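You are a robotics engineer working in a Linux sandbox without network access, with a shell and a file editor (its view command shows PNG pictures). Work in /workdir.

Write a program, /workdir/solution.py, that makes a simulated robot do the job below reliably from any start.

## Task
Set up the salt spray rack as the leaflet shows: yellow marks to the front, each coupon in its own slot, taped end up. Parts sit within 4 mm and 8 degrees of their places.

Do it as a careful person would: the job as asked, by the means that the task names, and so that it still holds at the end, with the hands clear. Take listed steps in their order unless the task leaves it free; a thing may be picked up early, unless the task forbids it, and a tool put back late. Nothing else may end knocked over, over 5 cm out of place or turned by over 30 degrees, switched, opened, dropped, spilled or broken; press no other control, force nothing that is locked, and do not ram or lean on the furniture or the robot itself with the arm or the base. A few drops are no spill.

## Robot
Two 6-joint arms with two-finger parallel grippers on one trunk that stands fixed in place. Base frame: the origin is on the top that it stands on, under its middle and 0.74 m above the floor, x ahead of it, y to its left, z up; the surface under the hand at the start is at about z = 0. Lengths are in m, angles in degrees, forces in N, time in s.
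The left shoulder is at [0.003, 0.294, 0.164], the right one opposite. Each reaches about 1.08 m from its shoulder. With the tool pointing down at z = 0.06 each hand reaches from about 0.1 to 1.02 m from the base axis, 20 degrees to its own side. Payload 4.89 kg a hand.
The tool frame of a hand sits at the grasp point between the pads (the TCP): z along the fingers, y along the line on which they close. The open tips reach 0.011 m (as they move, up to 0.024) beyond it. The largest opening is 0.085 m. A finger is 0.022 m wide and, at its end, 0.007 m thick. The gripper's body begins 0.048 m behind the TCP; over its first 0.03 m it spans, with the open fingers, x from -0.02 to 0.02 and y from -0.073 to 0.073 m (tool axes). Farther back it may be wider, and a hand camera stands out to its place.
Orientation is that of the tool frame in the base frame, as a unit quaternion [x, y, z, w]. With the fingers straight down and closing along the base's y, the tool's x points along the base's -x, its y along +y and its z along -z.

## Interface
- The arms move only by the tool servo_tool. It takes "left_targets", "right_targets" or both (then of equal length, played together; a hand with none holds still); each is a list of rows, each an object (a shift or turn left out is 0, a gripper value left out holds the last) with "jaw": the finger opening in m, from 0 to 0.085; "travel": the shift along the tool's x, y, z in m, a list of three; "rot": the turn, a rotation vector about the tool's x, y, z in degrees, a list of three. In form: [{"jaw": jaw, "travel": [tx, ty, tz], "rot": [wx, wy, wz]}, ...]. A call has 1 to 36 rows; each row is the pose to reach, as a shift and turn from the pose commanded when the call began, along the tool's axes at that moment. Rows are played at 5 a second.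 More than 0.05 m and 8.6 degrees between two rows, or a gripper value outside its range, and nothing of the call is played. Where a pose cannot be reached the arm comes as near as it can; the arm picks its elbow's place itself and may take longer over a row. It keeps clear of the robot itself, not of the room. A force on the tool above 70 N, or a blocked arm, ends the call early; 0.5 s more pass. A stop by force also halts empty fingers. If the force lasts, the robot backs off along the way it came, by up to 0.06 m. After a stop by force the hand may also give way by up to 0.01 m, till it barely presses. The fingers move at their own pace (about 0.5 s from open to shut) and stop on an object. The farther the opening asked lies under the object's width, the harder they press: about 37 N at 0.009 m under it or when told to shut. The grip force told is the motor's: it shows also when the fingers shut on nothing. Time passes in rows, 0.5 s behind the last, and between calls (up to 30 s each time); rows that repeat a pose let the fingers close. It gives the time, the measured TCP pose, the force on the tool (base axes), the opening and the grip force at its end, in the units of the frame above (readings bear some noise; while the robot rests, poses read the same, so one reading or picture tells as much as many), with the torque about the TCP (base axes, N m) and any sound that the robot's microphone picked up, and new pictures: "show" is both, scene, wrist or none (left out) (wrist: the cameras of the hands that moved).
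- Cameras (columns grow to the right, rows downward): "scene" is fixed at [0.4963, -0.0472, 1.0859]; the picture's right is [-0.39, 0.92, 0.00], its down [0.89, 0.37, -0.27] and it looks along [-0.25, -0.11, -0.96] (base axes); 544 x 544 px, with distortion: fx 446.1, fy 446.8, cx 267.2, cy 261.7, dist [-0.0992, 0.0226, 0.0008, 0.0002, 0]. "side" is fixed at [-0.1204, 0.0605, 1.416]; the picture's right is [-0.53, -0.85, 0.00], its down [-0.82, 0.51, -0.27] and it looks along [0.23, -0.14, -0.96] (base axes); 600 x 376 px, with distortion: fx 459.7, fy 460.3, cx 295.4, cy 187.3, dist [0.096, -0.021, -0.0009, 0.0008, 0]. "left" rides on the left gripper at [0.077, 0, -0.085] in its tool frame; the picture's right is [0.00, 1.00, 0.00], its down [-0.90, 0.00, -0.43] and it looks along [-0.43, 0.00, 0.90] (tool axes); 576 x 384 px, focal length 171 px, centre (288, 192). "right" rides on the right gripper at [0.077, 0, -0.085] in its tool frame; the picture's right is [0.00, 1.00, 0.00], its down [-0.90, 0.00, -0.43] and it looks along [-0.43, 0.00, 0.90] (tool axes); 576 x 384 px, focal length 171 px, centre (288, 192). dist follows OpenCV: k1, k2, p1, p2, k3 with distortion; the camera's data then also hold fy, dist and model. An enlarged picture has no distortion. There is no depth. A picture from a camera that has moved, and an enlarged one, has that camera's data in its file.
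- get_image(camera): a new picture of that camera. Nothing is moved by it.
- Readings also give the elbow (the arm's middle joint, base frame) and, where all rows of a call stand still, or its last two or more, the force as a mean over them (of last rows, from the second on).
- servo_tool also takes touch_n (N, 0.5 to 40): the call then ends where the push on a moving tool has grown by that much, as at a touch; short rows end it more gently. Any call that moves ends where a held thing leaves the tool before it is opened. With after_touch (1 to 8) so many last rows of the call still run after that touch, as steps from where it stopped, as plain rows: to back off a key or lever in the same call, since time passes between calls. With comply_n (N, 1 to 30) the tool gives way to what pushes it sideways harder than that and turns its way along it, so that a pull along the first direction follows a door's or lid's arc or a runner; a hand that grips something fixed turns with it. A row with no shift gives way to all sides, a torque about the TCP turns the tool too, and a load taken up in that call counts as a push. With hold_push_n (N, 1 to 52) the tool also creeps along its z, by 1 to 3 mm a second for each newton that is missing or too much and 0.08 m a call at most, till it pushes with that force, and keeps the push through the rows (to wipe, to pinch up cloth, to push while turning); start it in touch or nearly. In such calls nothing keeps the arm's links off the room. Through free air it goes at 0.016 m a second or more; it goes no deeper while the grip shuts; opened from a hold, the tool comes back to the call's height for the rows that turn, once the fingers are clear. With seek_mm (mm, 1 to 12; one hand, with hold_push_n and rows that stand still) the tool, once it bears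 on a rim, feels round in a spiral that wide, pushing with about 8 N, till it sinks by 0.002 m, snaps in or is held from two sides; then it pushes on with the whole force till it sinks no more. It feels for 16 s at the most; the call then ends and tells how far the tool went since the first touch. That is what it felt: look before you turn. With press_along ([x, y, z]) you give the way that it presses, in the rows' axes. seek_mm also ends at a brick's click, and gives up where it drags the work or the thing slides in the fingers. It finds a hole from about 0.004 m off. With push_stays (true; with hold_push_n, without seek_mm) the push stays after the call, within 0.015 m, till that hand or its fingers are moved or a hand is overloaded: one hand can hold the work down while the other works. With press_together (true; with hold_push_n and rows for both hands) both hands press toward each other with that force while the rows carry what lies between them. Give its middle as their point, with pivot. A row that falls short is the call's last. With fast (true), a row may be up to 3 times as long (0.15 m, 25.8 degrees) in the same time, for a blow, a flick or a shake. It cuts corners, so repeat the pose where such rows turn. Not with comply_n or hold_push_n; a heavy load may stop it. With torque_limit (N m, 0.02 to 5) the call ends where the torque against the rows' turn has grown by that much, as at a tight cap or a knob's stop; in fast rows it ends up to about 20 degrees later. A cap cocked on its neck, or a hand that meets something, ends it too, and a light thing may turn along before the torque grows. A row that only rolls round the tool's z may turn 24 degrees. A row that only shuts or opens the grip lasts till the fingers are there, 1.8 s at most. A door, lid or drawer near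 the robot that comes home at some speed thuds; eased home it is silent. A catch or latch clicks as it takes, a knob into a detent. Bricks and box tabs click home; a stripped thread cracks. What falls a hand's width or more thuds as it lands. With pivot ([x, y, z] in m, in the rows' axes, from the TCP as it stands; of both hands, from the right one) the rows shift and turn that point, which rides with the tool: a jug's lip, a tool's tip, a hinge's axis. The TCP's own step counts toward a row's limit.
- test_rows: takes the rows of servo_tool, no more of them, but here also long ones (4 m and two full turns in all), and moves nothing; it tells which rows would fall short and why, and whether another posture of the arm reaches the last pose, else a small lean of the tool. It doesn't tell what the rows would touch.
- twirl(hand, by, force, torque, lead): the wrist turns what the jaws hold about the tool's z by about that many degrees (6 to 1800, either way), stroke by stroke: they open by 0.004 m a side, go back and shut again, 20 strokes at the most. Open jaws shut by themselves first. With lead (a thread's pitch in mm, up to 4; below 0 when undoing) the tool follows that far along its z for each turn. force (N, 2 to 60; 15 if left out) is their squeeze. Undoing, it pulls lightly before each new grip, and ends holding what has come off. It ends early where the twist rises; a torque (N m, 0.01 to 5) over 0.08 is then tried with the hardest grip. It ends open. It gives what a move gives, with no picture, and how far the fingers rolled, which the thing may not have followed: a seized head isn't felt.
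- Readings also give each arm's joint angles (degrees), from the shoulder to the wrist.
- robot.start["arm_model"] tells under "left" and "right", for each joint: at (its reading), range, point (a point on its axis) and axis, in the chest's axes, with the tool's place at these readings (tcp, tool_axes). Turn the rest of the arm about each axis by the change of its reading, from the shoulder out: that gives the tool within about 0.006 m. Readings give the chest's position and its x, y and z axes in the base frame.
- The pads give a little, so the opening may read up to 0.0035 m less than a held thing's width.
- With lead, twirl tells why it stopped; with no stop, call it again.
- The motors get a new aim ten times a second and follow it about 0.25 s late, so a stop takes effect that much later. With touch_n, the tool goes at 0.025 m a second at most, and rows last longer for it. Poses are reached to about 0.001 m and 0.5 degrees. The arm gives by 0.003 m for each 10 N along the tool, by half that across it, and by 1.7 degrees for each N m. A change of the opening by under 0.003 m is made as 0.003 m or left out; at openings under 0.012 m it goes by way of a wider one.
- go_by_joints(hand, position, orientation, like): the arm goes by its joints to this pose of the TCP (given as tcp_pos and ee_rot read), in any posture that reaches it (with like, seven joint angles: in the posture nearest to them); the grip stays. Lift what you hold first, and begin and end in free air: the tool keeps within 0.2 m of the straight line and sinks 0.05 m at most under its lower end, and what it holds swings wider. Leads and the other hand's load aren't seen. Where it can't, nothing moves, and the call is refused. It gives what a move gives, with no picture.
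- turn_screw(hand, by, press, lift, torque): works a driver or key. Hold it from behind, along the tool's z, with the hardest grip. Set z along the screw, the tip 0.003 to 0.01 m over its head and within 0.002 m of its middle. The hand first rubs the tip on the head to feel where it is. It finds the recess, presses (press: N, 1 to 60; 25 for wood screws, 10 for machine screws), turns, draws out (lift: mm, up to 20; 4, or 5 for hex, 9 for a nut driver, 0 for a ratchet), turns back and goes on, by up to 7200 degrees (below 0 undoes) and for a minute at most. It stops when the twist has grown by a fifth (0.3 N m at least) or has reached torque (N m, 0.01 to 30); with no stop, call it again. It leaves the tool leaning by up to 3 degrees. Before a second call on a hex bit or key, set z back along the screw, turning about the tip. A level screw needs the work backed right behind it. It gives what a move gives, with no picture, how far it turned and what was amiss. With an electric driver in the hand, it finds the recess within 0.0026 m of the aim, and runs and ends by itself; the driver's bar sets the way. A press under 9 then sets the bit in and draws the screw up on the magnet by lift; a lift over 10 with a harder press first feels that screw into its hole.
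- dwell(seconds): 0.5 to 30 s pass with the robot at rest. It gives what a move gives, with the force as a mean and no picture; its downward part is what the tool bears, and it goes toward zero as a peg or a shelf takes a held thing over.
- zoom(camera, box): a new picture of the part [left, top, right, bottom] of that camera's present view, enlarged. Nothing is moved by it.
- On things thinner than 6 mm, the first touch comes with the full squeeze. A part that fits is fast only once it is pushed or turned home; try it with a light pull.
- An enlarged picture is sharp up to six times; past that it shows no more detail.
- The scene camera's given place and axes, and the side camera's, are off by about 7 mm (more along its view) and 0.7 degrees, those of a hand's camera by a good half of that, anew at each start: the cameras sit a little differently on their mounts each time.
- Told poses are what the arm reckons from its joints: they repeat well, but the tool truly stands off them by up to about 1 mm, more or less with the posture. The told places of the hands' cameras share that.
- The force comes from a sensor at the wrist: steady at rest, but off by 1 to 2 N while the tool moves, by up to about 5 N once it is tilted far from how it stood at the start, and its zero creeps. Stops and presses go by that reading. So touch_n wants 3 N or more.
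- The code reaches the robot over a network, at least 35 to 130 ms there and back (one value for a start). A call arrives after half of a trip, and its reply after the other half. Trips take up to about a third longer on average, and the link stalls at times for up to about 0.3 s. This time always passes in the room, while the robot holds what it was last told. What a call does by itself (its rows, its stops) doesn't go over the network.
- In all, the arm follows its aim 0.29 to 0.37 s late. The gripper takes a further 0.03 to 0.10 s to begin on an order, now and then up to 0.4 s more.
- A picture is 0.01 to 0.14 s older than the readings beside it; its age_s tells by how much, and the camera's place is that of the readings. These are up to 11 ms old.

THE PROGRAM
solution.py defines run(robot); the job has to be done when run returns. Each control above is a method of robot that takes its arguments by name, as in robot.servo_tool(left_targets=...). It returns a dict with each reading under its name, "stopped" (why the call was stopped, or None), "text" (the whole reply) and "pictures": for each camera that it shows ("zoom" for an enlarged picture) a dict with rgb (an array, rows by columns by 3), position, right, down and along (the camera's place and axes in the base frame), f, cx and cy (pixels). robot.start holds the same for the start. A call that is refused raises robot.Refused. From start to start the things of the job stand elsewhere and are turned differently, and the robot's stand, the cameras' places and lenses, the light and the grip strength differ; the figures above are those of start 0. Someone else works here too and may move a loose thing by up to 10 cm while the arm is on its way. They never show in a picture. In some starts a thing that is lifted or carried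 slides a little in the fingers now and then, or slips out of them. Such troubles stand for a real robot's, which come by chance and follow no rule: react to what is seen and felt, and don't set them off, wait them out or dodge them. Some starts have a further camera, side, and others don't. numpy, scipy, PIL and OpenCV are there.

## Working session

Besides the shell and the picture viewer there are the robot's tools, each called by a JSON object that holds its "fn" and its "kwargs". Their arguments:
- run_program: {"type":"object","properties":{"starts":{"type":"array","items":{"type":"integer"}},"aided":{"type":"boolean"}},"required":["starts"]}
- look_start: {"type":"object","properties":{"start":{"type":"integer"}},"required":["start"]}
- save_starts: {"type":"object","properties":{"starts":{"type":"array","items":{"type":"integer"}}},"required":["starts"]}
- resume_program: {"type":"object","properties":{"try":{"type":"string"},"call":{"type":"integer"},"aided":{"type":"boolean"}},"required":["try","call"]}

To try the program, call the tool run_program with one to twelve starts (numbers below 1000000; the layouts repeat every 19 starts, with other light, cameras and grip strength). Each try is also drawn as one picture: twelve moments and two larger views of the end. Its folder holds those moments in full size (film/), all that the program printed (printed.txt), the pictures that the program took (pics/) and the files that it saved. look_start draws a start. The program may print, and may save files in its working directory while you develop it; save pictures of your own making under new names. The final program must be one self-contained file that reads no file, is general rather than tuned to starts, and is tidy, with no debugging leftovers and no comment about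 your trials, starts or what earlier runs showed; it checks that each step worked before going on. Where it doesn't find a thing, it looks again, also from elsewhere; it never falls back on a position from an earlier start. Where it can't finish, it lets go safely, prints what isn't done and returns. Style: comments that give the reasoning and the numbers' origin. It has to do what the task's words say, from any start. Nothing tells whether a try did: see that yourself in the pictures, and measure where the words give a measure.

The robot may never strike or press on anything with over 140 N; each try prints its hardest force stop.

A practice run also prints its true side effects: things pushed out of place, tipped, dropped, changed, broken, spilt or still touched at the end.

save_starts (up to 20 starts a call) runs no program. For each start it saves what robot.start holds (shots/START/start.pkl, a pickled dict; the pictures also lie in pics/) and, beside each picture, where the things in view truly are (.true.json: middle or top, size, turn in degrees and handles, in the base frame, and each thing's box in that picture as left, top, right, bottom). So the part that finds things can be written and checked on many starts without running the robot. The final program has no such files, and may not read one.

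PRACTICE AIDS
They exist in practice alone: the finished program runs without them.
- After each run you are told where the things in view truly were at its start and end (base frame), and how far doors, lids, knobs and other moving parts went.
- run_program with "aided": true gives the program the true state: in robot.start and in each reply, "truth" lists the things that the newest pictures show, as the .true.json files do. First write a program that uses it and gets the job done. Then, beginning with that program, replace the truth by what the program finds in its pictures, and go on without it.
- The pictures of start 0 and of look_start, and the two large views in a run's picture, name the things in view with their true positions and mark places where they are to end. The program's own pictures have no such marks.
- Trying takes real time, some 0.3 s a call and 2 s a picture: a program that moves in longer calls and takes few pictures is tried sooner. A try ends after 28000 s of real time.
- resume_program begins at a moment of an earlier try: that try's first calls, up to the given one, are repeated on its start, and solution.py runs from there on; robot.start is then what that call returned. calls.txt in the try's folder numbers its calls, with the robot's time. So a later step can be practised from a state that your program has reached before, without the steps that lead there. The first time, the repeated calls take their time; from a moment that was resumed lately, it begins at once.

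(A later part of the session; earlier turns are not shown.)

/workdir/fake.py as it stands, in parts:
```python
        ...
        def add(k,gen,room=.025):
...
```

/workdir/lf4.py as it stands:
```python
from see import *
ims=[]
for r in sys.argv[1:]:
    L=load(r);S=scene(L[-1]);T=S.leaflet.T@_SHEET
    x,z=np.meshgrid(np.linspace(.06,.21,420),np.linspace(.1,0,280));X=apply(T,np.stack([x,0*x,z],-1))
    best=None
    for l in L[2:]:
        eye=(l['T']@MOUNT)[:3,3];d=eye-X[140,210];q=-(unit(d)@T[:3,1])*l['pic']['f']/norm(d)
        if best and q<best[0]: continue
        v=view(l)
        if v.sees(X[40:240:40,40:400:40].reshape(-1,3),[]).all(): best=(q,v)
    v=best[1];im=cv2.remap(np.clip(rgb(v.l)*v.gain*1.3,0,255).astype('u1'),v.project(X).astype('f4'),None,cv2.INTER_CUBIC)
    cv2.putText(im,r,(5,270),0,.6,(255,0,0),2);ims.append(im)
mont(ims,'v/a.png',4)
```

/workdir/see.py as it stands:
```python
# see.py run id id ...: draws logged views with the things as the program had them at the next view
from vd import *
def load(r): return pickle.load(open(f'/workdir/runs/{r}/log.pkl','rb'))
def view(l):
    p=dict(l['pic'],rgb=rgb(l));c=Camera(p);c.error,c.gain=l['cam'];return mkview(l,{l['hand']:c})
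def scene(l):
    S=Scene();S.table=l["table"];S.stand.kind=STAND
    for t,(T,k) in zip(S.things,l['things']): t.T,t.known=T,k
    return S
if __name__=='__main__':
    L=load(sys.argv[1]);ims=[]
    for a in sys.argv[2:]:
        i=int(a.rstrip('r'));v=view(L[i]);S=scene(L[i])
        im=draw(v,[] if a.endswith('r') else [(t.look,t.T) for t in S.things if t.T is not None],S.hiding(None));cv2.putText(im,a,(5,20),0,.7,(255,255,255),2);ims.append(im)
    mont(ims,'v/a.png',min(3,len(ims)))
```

View /workdir/v/a.png

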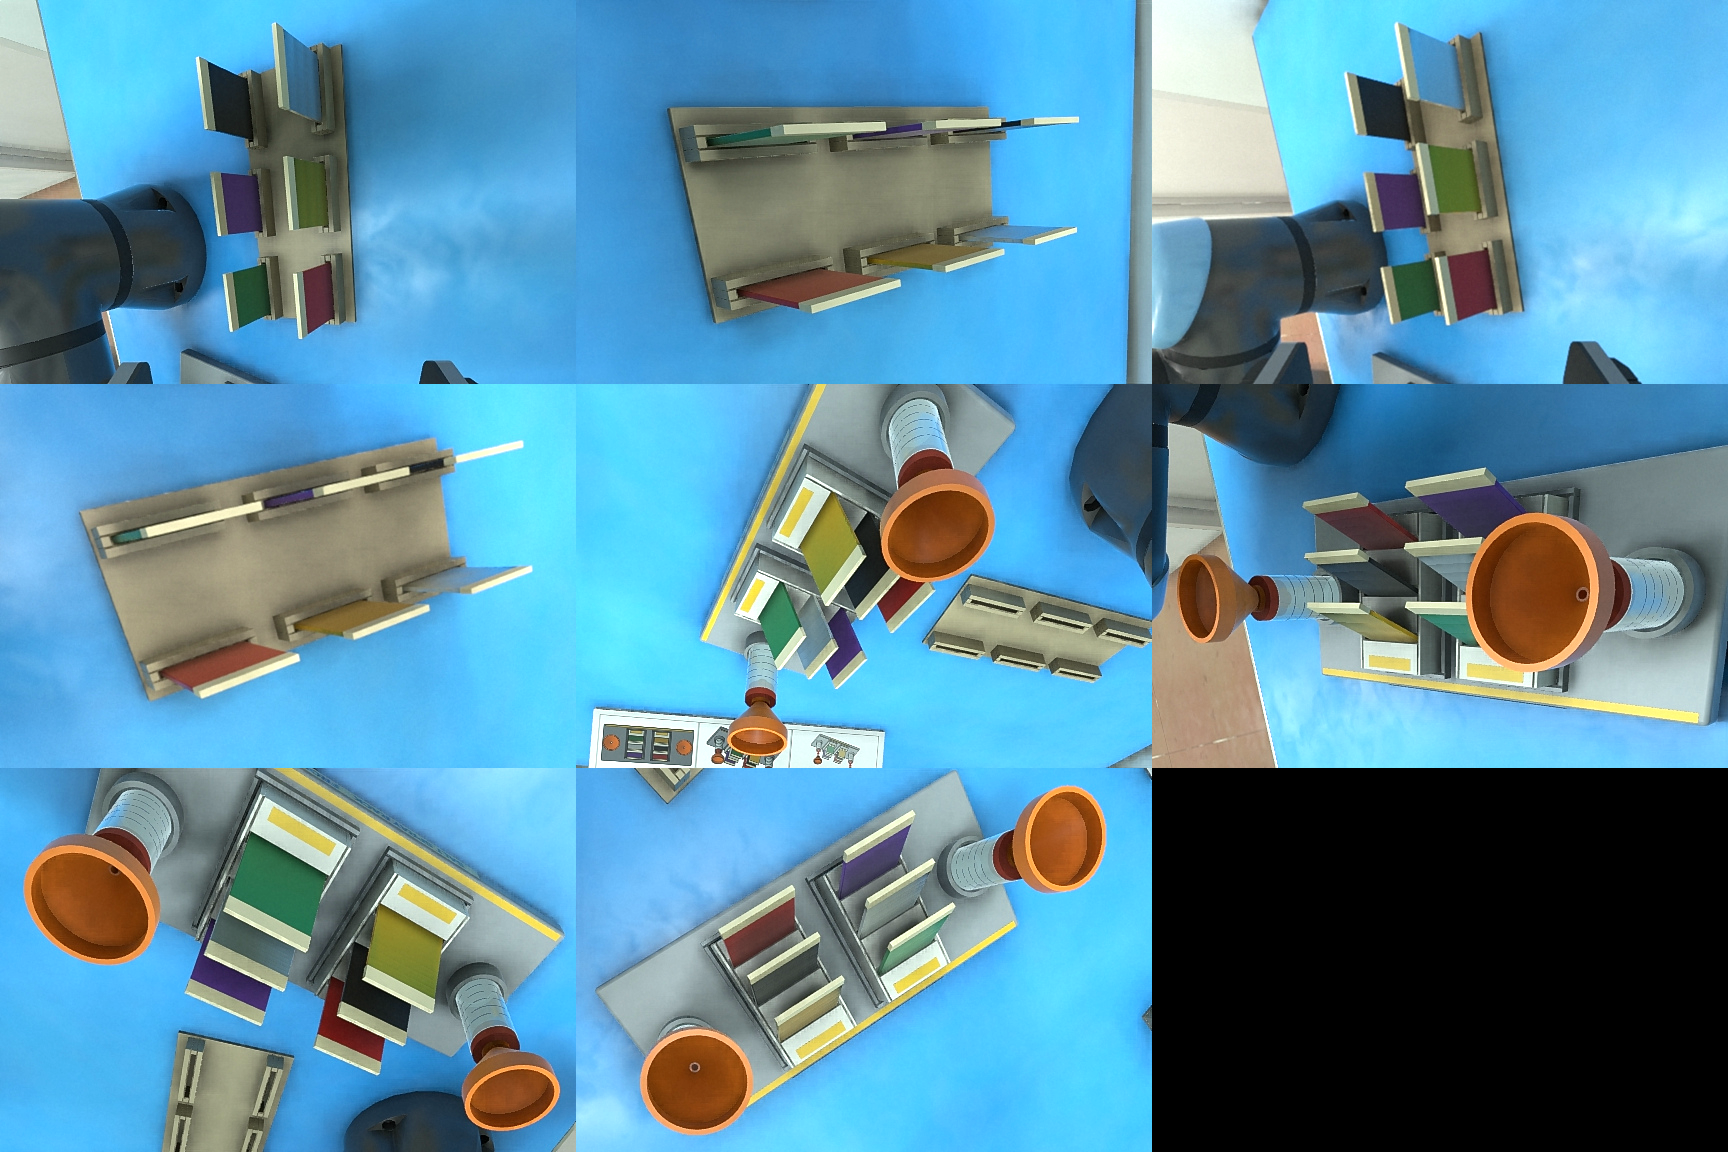

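```bash
cd /workdir; export OMP_NUM_THREADS=1; sed -i 's/^ims=\[\]/from vd import _SHEET\nims=[]/' lf4.py; python3 lf4.py $(cd runs; ls -d 023_*)
```

```text
(no output)
```

View /workdir/v/a.png

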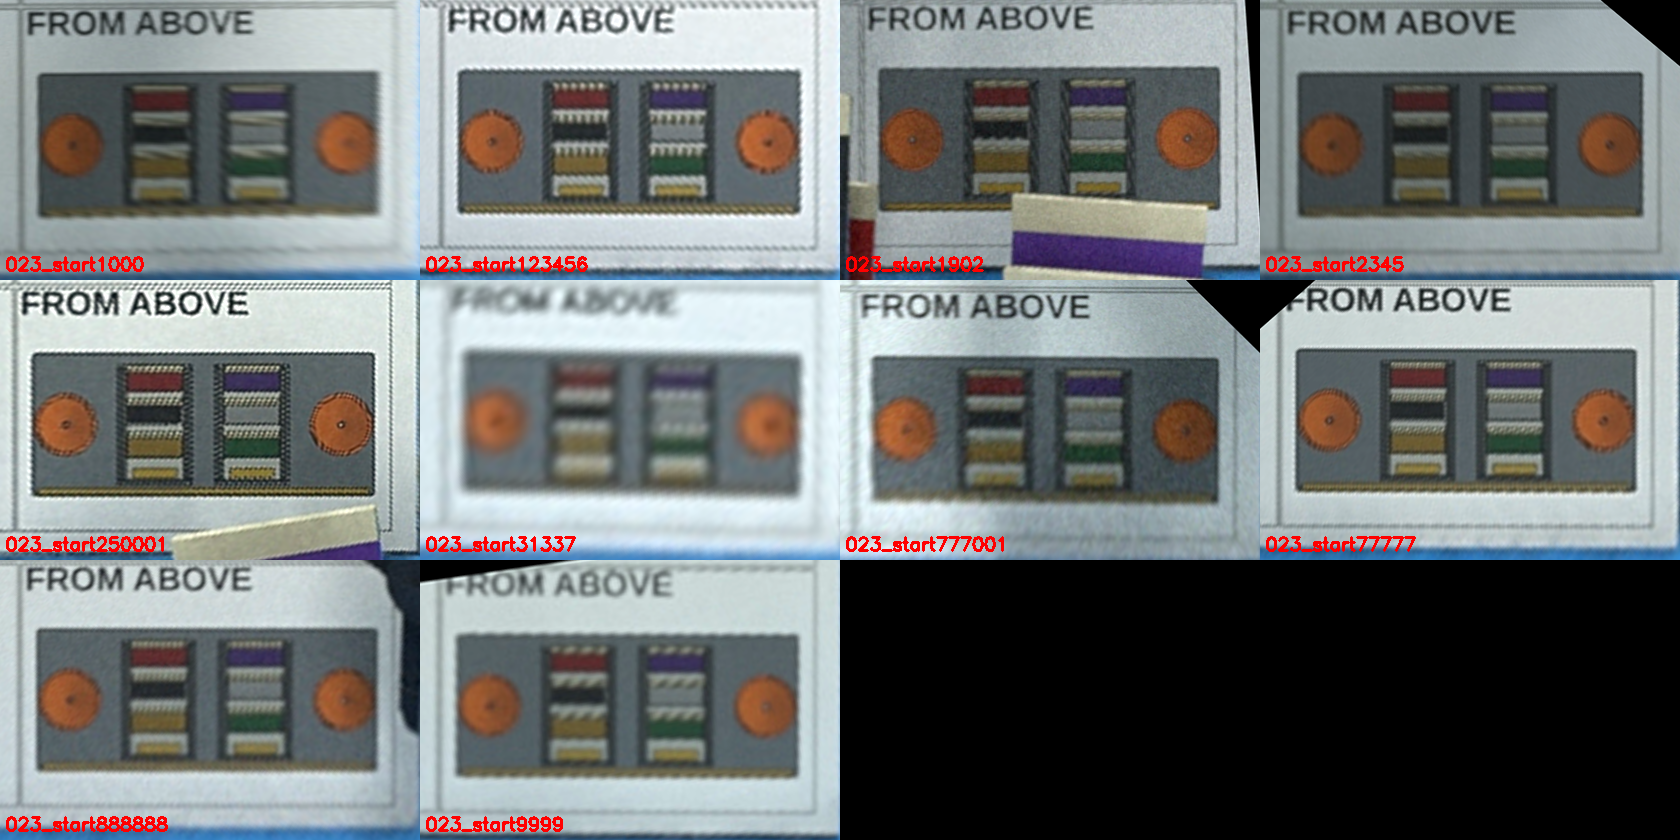

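```bash
cd /workdir; cat src/55_plan.py; grep -n -B12 -A12 "TROUBLE" runs/023_start2345/log.txt | cut -c1-170; sed -n 1,12p runs/023_start123456/log.txt | cut -c1-200
```

```text
# ------------------------------------------------------------------ room to move
# Gaps that the robot's own guard keeps, over and above the model of its body:
# to the same arm, to the other arm and to the mast.
GUARD_SELF, GUARD_OTHER, GUARD_MAST = 0.025, 0.033, 0.008
# The room wanted on the way: of hand and of arm to things, and of both beyond the guard.
MARGINS = (0.02, 0.012, 0.012)
# How far the farthest part of the arm moves for a degree of each joint, in m.
SWEEP = np.radians([0.8, 0.8, 0.6, 0.3, 0.27, 0.12])


def stretch(postures, step=0.012):
    """Closely spaced postures on the straight joint moves through those given."""
    legs = [np.linspace(a, b, int(norm((b - a) * SWEEP) / step) + 2)[1:] for a, b in zip(postures, postures[1:])]
    return np.vstack([postures[0], *legs])


def swing(hand, q, solids):
    """The range in which the first joint can turn from the posture q.

    The shoulder goes round 77 mm over the table: just over a collector that stands there, but not over coupons."""
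    Q = q + np.arange(-340, 341)[:, None] * np.eye(6)[0]
    L, r = link_spheres(skeleton(hand, Q)[1])
    room = clearance(solids, L[:, SHOULDER], (r + BULGE)[SHOULDER])
    barred = np.flatnonzero(room < min(room[340] - 1e-5, 0.0005))
    return Q[barred[barred < 340].max(initial=0), 0] + 1, Q[barred[barred > 340].min(initial=680), 0] - 1


class Space:
    """Where one arm may be, with a given jaw opening and load.

    Walls stand on the `table`'s far and side edges; `load` are spheres in the tool frame;
    `neighbour` is the posture of the other arm, or None if that is still to be chosen."""

    def __init__(self, hand, jaw, solids, table, swing=(-180, 180), neighbour=None, load=None):
        self.hand, self.solids, self.table, self.swing, self.load = hand, solids, table, swing, load
        self.spheres = hand_spheres(jaw)
        idle = other(hand)
        arm = []
        if neighbour is not None:
            T = skeleton(idle, neighbour)[0][0]
            arm = [*arm_solids(idle, neighbour, []), box(-0.02, 0.02, -0.08, 0.08, -0.1, 0.024).moved(T),
                   box(-0.06, 0.105, -0.035, 0.035, -0.15, -0.074).moved(T)]
        self.body = grown(arm + FEET[idle], GUARD_OTHER) + grown(MAST, GUARD_MAST)
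        self.foot = grown(FEET[hand], GUARD_OTHER)

    def swung(self, Q):
        """The postures, with the first joint turned no farther than it can be."""
        Q = np.array(Q, float)
        Q[..., 0] = np.clip(Q[..., 0], self.swing[0] + 0.5, self.swing[1] - 0.5)
        return Q

    def draw(self, rng, count):
        """Random postures in which the tool points roughly down."""
        Q = rng.uniform([-130, -50, 30, -40, 55, -165], [140, 60, 150, 40, 125, 165], (count, 6))
        Q[:, 3] += Q[:, 1] + Q[:, 2]
        return self.swung(Q)

    def to_things(self, P, r):
        _, far, right, left = self.table
        booth = np.min([P[..., 2], far - P[..., 0], left - P[..., 1], P[..., 1] - right], 0) - r
        return np.minimum(clearance(self.solids, P, r), booth.min(1))

    def gaps(self, Q):
        """For each posture the three kinds of room in MARGINS, and the height of forearm and hand."""
        T, links = skeleton(self.hand, Q)
        H, hand_r = carried(T, self.spheres)
        L, link_r = link_spheres(links)
        wrist = LINK_OF >= 5
        body = np.min([clearance(self.body + self.foot, H, hand_r), clearance(self.body, L, link_r),
                       to_links(links, (0, 1, 2, 4), H, hand_r) - GUARD_SELF,
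                       to_links(links, (0, 1, 2), L[:, wrist], link_r[wrist]) - GUARD_SELF], 0)
        # A wrist that came over the first joint's axis would make the arm whip round.
        ahead = np.cross(links[:, 1, 1] - links[:, 1, 0], links[:, 6, 1] - links[:, 1, 0])[:, 2] / 0.155
        body = np.minimum(body, -MIRROR[self.hand][1] * ahead - 0.07)
        height = np.minimum((H[..., 2] - hand_r).min(1), (L[..., 2] - link_r)[:, LINK_OF >= 4].min(1))
        # The model is the rougher the farther from the pads: 2 mm more for the hand, 6 for the arm.
        hand = self.to_things(H, hand_r + 0.002 * (np.arange(len(hand_r)) >= PADS))
        if self.load is not None:
            C, load_r = carried(T, self.load)
            hand = np.minimum(hand, self.to_things(C, load_r))
            body = np.min([body, clearance(self.body, C, load_r) + GUARD_MAST,
                           to_links(links, (0, 1, 2, 4), C, load_r) - 0.01], 0)
        arm = self.to_things(L[:, ~SHOULDER], (link_r + np.maximum(BULGE, 0.006))[~SHOULDER])
        q1 = np.atleast_2d(Q)[:, 0]
        return np.stack([hand, np.where((q1 < self.swing[0]) | (q1 > self.swing[1]), -FAR, arm), body, height], 1)

    def roomy(self, Q, floor):
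        """Which of the postures (NaN for none) have the full margins and lie above `floor`."""
        ok = ~np.isnan(Q[:, 0])
        if ok.any():
            ok[ok] = np.all(self.gaps(Q[ok]) >= (*MARGINS, floor), 1)
        return ok

    def room(self, paths):
        """The least room to things and beyond the guard, along each of some short paths of tool poses."""
        paths = np.asarray(paths)
        Q = solve_arm(self.hand, paths).reshape(len(paths), -1, 6)
        with np.errstate(invalid="ignore"):
            ok = np.all(np.abs(np.diff(Q, axis=1, prepend=Q[:, :1])) < 60, (1, 2))
        least = np.full((len(paths), 2), -1.0)
        if ok.any():
            hand, arm, body, _ = self.gaps(Q[ok].reshape(-1, 6)).reshape(ok.sum(), -1, 4).min(1).T
            least[ok] = np.column_stack([np.minimum(hand, arm), body])
        return least

    def free(self, Q, ends, floor, slope=0.25):
        """Whether the postures have their margins, or less only near one of the `ends` that has less itself."""
        away = norm((Q[:, None] - ends) * SWEEP)[..., None]
        wanted = np.minimum((self.gaps(ends) - 0.002 + slope * away).min(1), (*MARGINS, floor))
        return np.all(self.gaps(Q) >= wanted)

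    def rise(self, q, floor):
        """Postures in which the hand stands ever higher over where it is, as far as it can rise."""
        postures, T = [q], skeleton(self.hand, q)[0][0]
        for higher in solve_arm(self.hand, [shift(z=z) @ T for z in (0.02, 0.04, 0.07, 0.11, 0.16, 0.22, 0.3)]):
            if not np.all(np.abs(higher - postures[-1]) < 60):
                break
            if not self.free(stretch([postures[-1], higher]), postures[-1][None], floor, 0):
                break
            postures.append(higher)
        return postures

    def route(self, start, goal, floor, detours, came):
        """Legs (lists of postures) from start to goal: up as little as will do, across, down. Or None."""
        if self.gaps(goal)[0, :3].min() < -0.005:
            return None
        up, down = self.rise(start, floor), self.rise(goal, floor)
        for i, j in sorted(np.ndindex(len(up), len(down)), key=lambda ij: sum(ij) + max(ij)):
            across = np.array([up[i], down[j]])
            if self.free(stretch(across), across, floor):
                return [leg for leg in (up[:i + 1], across, down[j::-1]) if len(leg) > 1]
        up, down = up[:5], down[:5]
        across = detours and self.search(np.array([up[-1], down[-1]]), floor, came)
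        return across and [leg for leg in (up, *zip(across, across[1:]), down[::-1]) if len(leg) > 1]

    def search(self, ends, floor, came):
        """Grows a tree of free moves from each end until the two meet (RRT-Connect).

        The first tree begins with the postures by which the arm `came`."""
        rng = np.random.default_rng(0)
        trees = [[[q]] for q in ends]

        def nearest(tree, q):
            return tree[np.argmin(norm((np.array([branch[-1] for branch in tree]) - q) * SWEEP))]

        def free(a, b):
            return self.free(stretch([a, b], 0.02), ends, floor, 0.1)

        for q in came:
            if free(nearest(trees[0], q)[-1], q):
                trees[0].append(nearest(trees[0], q) + [q])
        for i, q in enumerate(self.draw(rng, 600)):
            tree, met = trees[i % 2], trees[1 - i % 2]
            branch = nearest(tree, q)
            q = branch[-1] + (q - branch[-1]) * min(1, rng.uniform(0.05, 0.4) / norm((q - branch[-1]) * SWEEP))
            if free(branch[-1], q):
                tree.append(branch + [q])
                if free(q, nearest(met, q)[-1]):
                    path = (tree[-1] + nearest(met, q)[::-1])[::-1 if i % 2 else 1]
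                    short = [0]
                    while short[-1] < len(path) - 1:
                        k = short[-1]
                        short.append(next(j for j in range(len(path) - 1, k, -1) if j == k + 1 or free(path[k], path[j])))
                    return [path[k] for k in short]
        return None
160- 763.0   refit -> funnel ok 0.70 [112] [398, -57, 36] tilt 0 yaw -0 ERR [-1.1  0.5  0.2] true tilt 0 yaw 164 
161- 774.5   refit -> funnel ok 0.69 [112, 113] [398, -57, 36] tilt 0 yaw -0 ERR [-1.1  0.8  0.2] true tilt 0 yaw 164 
162- 779.2   held 0.65 [114]  [-0.2  1.   0.2] [-0.3 -0.   0.1]  [-0.1  1.3  0.4] true tilt 0 yaw 164
163- 779.2  put funnel  call 427
164- 784.2   held 0.63 [115]  [-0.  0. -0.] [0. 0. 0.]  [-0.9  1.3 -0.4] true tilt 0 yaw -166
165- 784.2   refit -> base ok 0.46 [115, 116] [207, 186, 17] tilt 0 yaw -16 ERR [-1.2  0.4  0. ] true tilt 0 yaw -16 
166- 789.2   held 0.64 [117]  [ 0.  0. -0.] [ 0. -0. -0.]  [-1.2  0.5  0.2] true tilt 0 yaw -166
167- 797.8   insert True short by 8.2 call 439
168- 800.9   refit -> funnel ok 0.75 [118] [326, 152, 103] tilt 0 yaw 0 ERR [-1.7  0.3  0. ] true tilt 0 yaw -166 
169- 800.9   judge True [-0.4  0.2  1. ] 0.1
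170- 800.9  put -> filled 
171- 800.9  pick funnel left cost 0.8 g10 w56 lean 0/0  call 442
172: 802.5   TROUBLE there is no way to the funnel
173- 802.5  recover call 443
174- 810.6  pick funnel left cost 1.8 g11 w56 lean 15/15  call 446
175- 824.0   refit -> funnel ok 0.79 [120] [58, -192, 36] tilt 2 yaw -0 ERR [ 1.2  0.3 -0.3] true tilt 0 yaw -138 
176- 835.3   refit -> funnel ok 0.70 [120, 121] [58, -192, 36] tilt 1 yaw -0 ERR [ 0.8  0.1 -0.3] true tilt 0 yaw -138 
177- 839.9   held 0.58 [122]  [-0.  0. -0.] [-0.  0. -0.]  [ 1.3  0.8 -0.4] true tilt 0 yaw -138
178- 839.9  put funnel  call 466
179- 849.2   held 0.65 [123]  [ 0.  0. -0.] [ 0. -0.  0.]  [-0.1 -0.2  0.1] true tilt 1 yaw 102
180- 849.2   refit -> base ok 0.61 [123, 124] [208, 187, 17] tilt 0 yaw -16 ERR [-0.3  0.5  0. ] true tilt 0 yaw -16 
181- 854.2   held 0.62 [125]  [ 0.6 -0.4  0. ] [0.2 0.6 0.1]  [ 0.2 -0.8 -0.3] true tilt 1 yaw 102
182- 862.9   insert True short by 8.0 call 478
183- 866.0   refit -> funnel ok 0.84 [126] [88, 218, 102] tilt 4 yaw 0 ERR [ 0.1 -2.4 -1. ] true tilt 0 yaw 102 
184- 866.0   judge True [ 0.4 -3.5 -0. ] 3.7
   0.0  survey 
  32.9   drive -> NO ROUTE left [ -17.9  -40.1   90.    50.1   89.9 -156.2] [-17.3 -24.5 108.1  64.7 115.4 -75.7] 
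  35.1   drive -> NO ROUTE right [  35.1   24.1   59.8   70.3  115.5 -107.4] [  35.1  -20.    70.    50.    90.  -107.4] 
  40.0   drive -> NO ROUTE right [  35.1   25.6   51.3   47.1   55.3 -153.8] [  35.1  -20.    70.    50.    90.  -153.8] 
  45.1   drive -> NO ROUTE right [ 35.1  33.3  34.5  69.8  63.3 -58.7] [ 35.1 -20.   70.   50.   90.  -58.7] 
  49.9   drive -> NO ROUTE right [ 35.1  33.3  34.5  69.8  63.3 -58.7] [ 35.1 -20.   70.   50.   90.  -58.7] 
  63.7   find -> funnel True 0.32 [0, 1, 2, 3, 4, 5, 6, 7, 8, 9, 10] [337, -12, 36] tilt 0 yaw 0 ERR [-2.6 -2.   0. ] true tilt 0 yaw -175 
  63.7   find -> funnel True 0.33 [0, 1, 2, 3, 4, 5, 6, 7, 8, 9, 10] [488, -187, 36] tilt 0 yaw 0 ERR [-0.7 -2.7  0. ] true tilt 0 yaw -78 
  63.7   find -> leaflet True 0.52 [0, 1, 2, 3, 4, 5, 6, 7, 8, 9, 10] [562, 199, 130] tilt 0 yaw -101 [4s]
  63.7   find -> base True 0.44 [0, 1, 2, 3, 4, 5, 6, 7, 8, 9, 10] [193, 61, 17] tilt 0 yaw -88 ERR [0.2 0.6 0. ] true tilt 0 yaw -88 [5s]
  63.7   find -> stand True 0.61 [0, 1, 2, 3, 4, 5, 6, 7, 8, 9, 10] [327, 462, 40] tilt 0 yaw -111 ERR [ 0.3  0.7 29.6] true tilt 0 yaw -111 [7s]
  63.7   find -> rest True 0.53 [0, 1, 2, 3, 4, 5, 6, 7, 8, 9, 10] [410, -160, 17] tilt 0 yaw -90 ERR [-0.3 -0.1 -0. ] true tilt 0 yaw -90 [4s]
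```

```bash
cd /workdir; cp -r src src_v4; awk 'length>120 {print FILENAME":"FNR": "length}' src/*.py | wc -l; awk 'length>130 {print FILENAME":"FNR": "length}' src/*.py | wc -l; cat src/*.py > /tmp/all.py; python3 -m pyflakes /tmp/all.py 2>&1 | head; python3 - <<'EOF'
import re,ast
s=open('/tmp/all.py').read()
t=ast.parse(s)
names=set()
for n in ast.walk(t):
    if isinstance(n,(ast.FunctionDef,ast.ClassDef)): names.add(n.name)
    if isinstance(n,ast.Name) and isinstance(n.ctx,ast.Store): names.add(n.id)
    if isinstance(n,ast.Attribute) and isinstance(n.ctx,ast.Store): names.add(n.attr)
print([n for n in names if len(re.findall(r'\b'+n+r'\b',s))<2])
EOF
cat fake.py | head -150
```

```text
28
3
python3.13: No module named pyflakes
[]
# a kinematic stand-in for the robot with perfect sight, to check plans without the simulator
from dev import *
import sys,time,os
def go(arg):
    i,seed=arg;G={'__name__':'x'};os.environ['DEVLOG']=f'/workdir/v/fake{i}_{seed}.txt'
    exec(compile(open('solution.py').read(),'solution.py','exec'),G);globals().update({k:v for k,v in G.items() if k not in('start','truth','__name__')})
    class Fake:
        class Refused(Exception): pass
        def __init__(s,i):
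            s.start=start(i);s.st={k:v for k,v in s.start.items() if k not in('pictures','truth')};s.width=None
        def servo_tool(s,**k):
            for h in HANDS:
                if h+'_targets' in k:
                    rows=k[h+'_targets'];assert len(rows)<=36
                    T0=pose(s.st[h+'_tcp_pos'],Rotation.from_quat(s.st[h+'_ee_rot']).as_matrix());last=np.eye(4)
                    for r in rows:
                        D=small([*r.get('travel',(0,0,0)),*np.radians(r.get('rot',(0,0,0)))]);g=gap(last,D);assert g[0]<=.05 and g[1]<=8.6,g;last=D
                        if 'jaw' in r: s.st[h+'_gripper_width']=s.width if s.width and r['jaw']<s.width else r['jaw']
                    T=T0@last;s.st[h+'_tcp_pos']=T[:3,3];s.st[h+'_ee_rot']=Rotation.from_matrix(T[:3,:3]).as_quat();q=solve_arm(h,T)[0]
                    if np.isnan(q).any():
                        lo,hi=G['Q_LOW'].copy(),G['Q_HIGH'].copy();G['Q_LOW']-=4;G['Q_HIGH']+=4;q=solve_arm(h,T)[0];G['Q_LOW'][:]=lo;G['Q_HIGH'][:]=hi;assert not np.isnan(q).any()
                    s.st[h+'_joint angles']=np.insert(q,2,0);s.st['time_s']+=.5+len(rows)*.2
            return dict(s.st,stopped=None)
        def dwell(s,**k): return dict(s.st,stopped=None)
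    f=Fake(i%19);tr=truth(i%19);COLOURS=[k.name for k in COUPONS];W=[(G['_kn'](t['name']),flat(*t['centre'][:2],t['yaw'],t['foot_top_z'][0])) for t in tr]
    cs=[T for n,T in W if n in COLOURS]
    if not any(n=='stand' for n,T in W): W.append(('stand',flat(*np.mean([T[:2,3] for T in cs],0),yaw_of(cs[0]))))
    rest=[T for n,T in W if n=='rest'];tab=TABLES[i%19]
    if i>=100: W,tab=LAYOUT(i)
    def look(s,h,points=None,margin=.015):
        G['_D']['pics'].append(0);c=s.cameras[h];T=s.tool(h)@MOUNT;b=c.part(None if points is None else apply(inv(T),points),margin);z=576/(b[2]-b[0])
        p=dict(f=171*z,cx=(288-b[0])*z,cy=(192-b[1])*z,right=T[:3,0],down=T[:3,1],along=T[:3,2],rgb=np.zeros((384,576,3),'u1'))
        return View(p,c,s.tool(h),arm_solids(h,s.joints(h),[],.01)[:-1]+MAST+arm_solids(other(h),s.joints(other(h)),[],.01))
    Body.look=look;G['table_extent']=lambda v:tab;G['calibrate']=lambda *a:None
    Scene.match=lambda s,t,T,*a,**k:Match(G['_D'].update(score=.7) or .7,T,.7,100);Scene.tell_ends=lambda *a:None;Scene.refit_held=lambda s,t,*a:t.T;Scene.anchor=Scene.review=Camera.whiten=lambda *a:None
    def find(s,t,*a,**k):
        if t.T is not None and (t.name not in COLOURS or abs(t.T[2,3]-.009)>1e-4): s.put(t,t.T);return True
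        for n,T in W:
            if n==t.name and all(not o.known or norm(o.T[:3,3]-T[:3,3])>.001 for o in s.things): s.put(t,T);return True
        return False
    Scene.find=find;Scene.sort_coupons=lambda s,v:(setattr(s.stand,'kind',STAND),[find(s,t) for t in s.lost()])
    pk=Job.pick
    def pick(s,m):
        f.width=m.grasp.width
        return pk(s,m)
    Job.pick=pick;ln=Arms.line
    def line(s,h,T,step=.03,rest=0,touch=None):
        if step==.002: ln(s,h,pose(.007*unit(s.tool(h)[:3,3]-T[:3,3]))@T);return True
        return ln(s,h,T,step,rest,touch)
    Arms.line=line
    if seed: SCRAMBLE(G,seed)
    t=time.time();out=[];G['print']=lambda *a,**k:print(*a,**k) if 'file' in k else out.append(' '.join(map(str,a)))
    G['run'](f);L=open(os.environ['DEVLOG']).read().split('\n')
    picks=' '.join(f"{w[2][:4]}:{w[3][0]}{w[5]}"+('F' if w[7]=='w4' else '')+('D' if 'DETOUR' in w else '') for w in map(str.split,L) if len(w)>6 and w[1]=='pick')
    print(i,seed,f"{time.time()-t:.0f}s {f.st['time_s']:.0f}",picks,dict(Counter(o for o in out if 'set up' not in o)),[l.split()[3] for l in L if 'post_witness' in l],flush=True)
TABLES=pickle.load(open('tables.pkl','rb'))
def LAYOUT(i):
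    rng=np.random.default_rng(i);U=rng.uniform;N=rng.normal
    while True:
        _,far,yr,_=TABLES[i%19];c=yr+.667;q=np.delete(start(i%19)['left_joint angles'],2);W=[];S=[]
        def add(k,gen,room=.025):
            for _ in range(60):
                T=gen();P=apply(T,np.vstack([k.look.rim,k.look.spot]));P[:,2]=.005
                if min(norm(P[:,:2]-(ARM_FOOT*MIRROR[h])[:2]).min() for h in HANDS)<.105 or norm(P[:,:2]).min()<.065 or P[:,0].min()<-.04: continue
                if k is not LEAFLET and (P[:,0].max()>far-.08 or P[:,1].min()<yr+.08 or P[:,1].max()>yr+1.26): continue
                if any(cv2.pointPolygonTest(h,tuple(map(float,p[:2])),True)>-room for h in S for p in P[::3]): continue
                Q=apply(T,[(a,b,0) for a in(-.21,.21) for b in(-.097,.097)]) if k is LEAFLET else P
                S.append(cv2.convexHull(Q[:,:2].astype('f4')));W.append((k.name,T));return True
            return False
        ok=add(REST,lambda:flat(far-.34,yr+.365,-90)) and add(LEAFLET,lambda:flat(far-.15+N()*.015,c+.04+N()*.07,-91+N()*6),.01)
        ok=ok and add(BASE,lambda:flat(U(.13,.37),c+N()*.06,-90+N()*6 if U()<.6 else U(-180,180)))
        ok=ok and add(STAND,lambda:flat(U(.14,.4),c+.31+N()*.05,-90+U(-38,38)))
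        if not ok: continue
        T=W[-1][1]
        Ls,rs=link_spheres(skeleton('left',q)[1])
        if clearance([s.moved(T) for s in FULL_STAND.solids],Ls[:,SHOULDER],(rs+BULGE)[SHOULDER])[0]<0: continue
        for k,H in zip(rng.permutation(6),HOLDERS): W.append((COUPONS[k].name,T@H))
        if all(add(k,lambda:flat(U(0,.6),U(yr+.13,c+.15),U(-180,180))) for k in (COMB,COMB,COLLECTOR,COLLECTOR,FUNNEL,FUNNEL)):
            return W,np.array([-.05,far,yr,yr+1.335])
def SCRAMBLE(G,seed):
    # after the survey, lays one part down somewhere at random near its way to the rack
    Job=G['Job'];adv=Job.advance;rng=np.random.default_rng(seed);which=rng.integers(12);st={'n':0}
    def advance(s,places):
        if sum(p.filled() for p in s.places)==which and not st['n']:
            st['n']=1;t=[t for t in s.scene.known(*[p.part for p in s.places]) if t.kind is places[0].kind][0];a,b=t.middle(),places[0].goal()[:3,3]
            rests=t.kind.rests+([pose((0,0,.026))@turn('x',180)] if t.kind is COMB else [])
            for _ in range(500):
                X=a+rng.uniform()*(b-a)+rng.normal(0,.04,3);R=rests[rng.integers(len(rests))];T=flat(*X[:2],rng.uniform(0,360))@R
                P=apply(T,t.look.spot)
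                if min(x.distance(P).min() for x in s.scene.obstacles(t)+FIXED)>.001 and P[:,0].max()<s.scene.table[1] and P[:,0].min()>s.scene.table[0]: s.scene.put(t,T);G['_say']('SCRAMBLED',t.name,T.round(2).tolist());break
        return adv(s,places)
    Job.advance=advance
if __name__=='__main__':
    from multiprocessing import Pool
    args=[tuple(map(int,(a+':0').split(':')[:2])) for a in sys.argv[1:]]
    with Pool(2,maxtasksperchild=1) as p: p.map(go,args,1)
```

```bash
cd /workdir; awk 'length>120 {print FILENAME":"FNR": "$0}' src/*.py; cat ed.py
```

```text
src/40_parts.py:83: BASE = Kind("base", Look(0.008, *painted("grey", box(-0.1546, 0.1546, -0.0646, 0.0646, 0, 0.0172), *_POCKETS, *_SOCKETS),
src/40_parts.py:136:     Block(block.solid.moved(T), paint) for T in HOLDERS for block, paint in zip(COUPONS[0].look.blocks, ("finish", "tape"))]),
src/40_parts.py:162: FUNNEL.grasps += [corner_grasp(shift(0, y, 0.0625), 0.006, pitch, 6) for y in (-0.025, 0.025) for pitch in range(-30, 31, 15)]
src/55_plan.py:165:                         short.append(next(j for j in range(len(path) - 1, k, -1) if j == k + 1 or free(path[k], path[j])))
src/60_views.py:23:             low, high = (np.clip(extreme(self.centre + self.f * (points[:, :2] + side * margin) / depth, 0), 0, self.size)
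src/60_views.py:88:             cv2.fillConvexPoly(mask, cv2.convexHull(np.clip(self.project(X) / 2, -1e4, 1e4).round().astype(np.int32)), 1)
src/60_views.py:108:                 if norm(eye + t * (middle - eye) - s.T[:3, 3]) < norm(s.reach) * (1 + spread / norm(middle - eye)) + t * spread:
src/60_views.py:144:         inside, outside = (view.likeness(look.rim_paint[i, None], line[:, 2:-2] + k * out[:, None]) for k in (-2.2, 2.2))
src/65_search.py:52:         u, v, w = (self.onto_maps @ T).astype(np.float32).transpose(1, 0, 2) @ np.insert(P, 3, 1, 1).T.astype(np.float32)
src/70_scene.py:79:         Lines that run side by side are easily mistaken, so it stays near its pose unless one farther off is clearly better.
src/70_scene.py:96:         """Fits a holder that can only be close to T; tells whether it may be there, for others often hide most of it."""
src/70_scene.py:109:             return sum(facing[mark] @ (suits[mark] - 0.3) for facing, suits in (colours(look, T, v, hiding) for v in views))
src/70_scene.py:112:         turned = max((thing.T @ shift(*look.centre) @ turn(axis, 180) @ shift(*-look.centre) for axis in axes), key=evidence)
src/70_scene.py:184:         found += [self.match(thing, T, views, play, reach=0.012 + 0.04 * thing.look.size) for gain, T, play in starts if gain > enough]
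src/70_scene.py:214:         hiding = [self.hiding(None) + [s.moved(beside) for beside in spots if beside is not T for s in COUPONS[0].solids]
src/75_body.py:17:     """What a hand holds. T is the tool's pose in the thing's frame, as in a Grasp; `plain` is whether it was well seen."""
src/75_body.py:177:         hidden = np.array([np.any([s.blocks(X - distance * d, points) for s in near] + [[False] * len(points)], 0).mean()
src/75_body.py:192:             total = {h: costs[h] + np.nan_to_num(norm((Q[h] - self.joints(h)) * SWEEP)) + (h != self.busy) for h in hands}
src/75_body.py:209:         X = np.stack(np.meshgrid(np.arange(near + 0.02, far, 0.05), np.arange(right + 0.02, left, 0.05), 0.03), -1).reshape(-1, 3)
src/75_body.py:232:             hand, _, tool, eye, shown = offers.pop(np.argmax([gain / (2 + norm((q - self.joints(h)) * SWEEP) + (h != self.busy))
src/80_planner.py:122:         P = np.stack(np.meshgrid(np.arange(near + 0.12, far - 0.1, 0.02), np.arange(right + 0.1, left - 0.1, 0.02), 0.02), -1)
src/80_planner.py:172:         tools = np.array([start @ shift(z=np.abs(R[2, :2]) @ (0.011, 0.007)) @ R @ shift(z=-tip_reach(0)) for R in PUSHING])
src/90_job.py:118:             if place.kind is thing.kind and thing.known and place.ready() and within(thing.kind, thing.T, place.rest(), 0.015, 15):
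src/90_job.py:120:                 # Stricter than the task's 4 mm and 8 degrees: a comb with an end on the rim is 3.5 mm high and 4 degrees off.
src/90_job.py:140:         If `witnessed`, the other hand looks on. Its view is laid on the holder, so that it tells how the two stand to each other."""
src/90_job.py:165:         return any(self.around(thing.points(), distance, 1, hands, (25, 38, 52), thing) for distance in (0.3, 0.42, 0.55))
src/90_job.py:220:         self.grip, thing.known = Grip(hand, thing, grasp.width, T @ shift(y=(inv(T) @ inv(thing.T) @ aim())[1, 3])), False
src/90_job.py:336:         """A part in the rack may bar a shoulder. If the move would so cut another part off, the move that gets it nearer."""
def sub(f,a,b,n=1):
    s=open('/workdir/src/'+f).read();assert s.count(a)>=1,(f,a);assert n==0 or s.count(a)==n,(f,a,s.count(a));open('/workdir/src/'+f,'w').write(s.replace(a,b))
def cut(f,a,b,new):
    s=open('/workdir/src/'+f).read();i=s.index(a);j=s.index(b,i) if b else len(s);open('/workdir/src/'+f,'w').write(s[:i]+new+s[j:])
```

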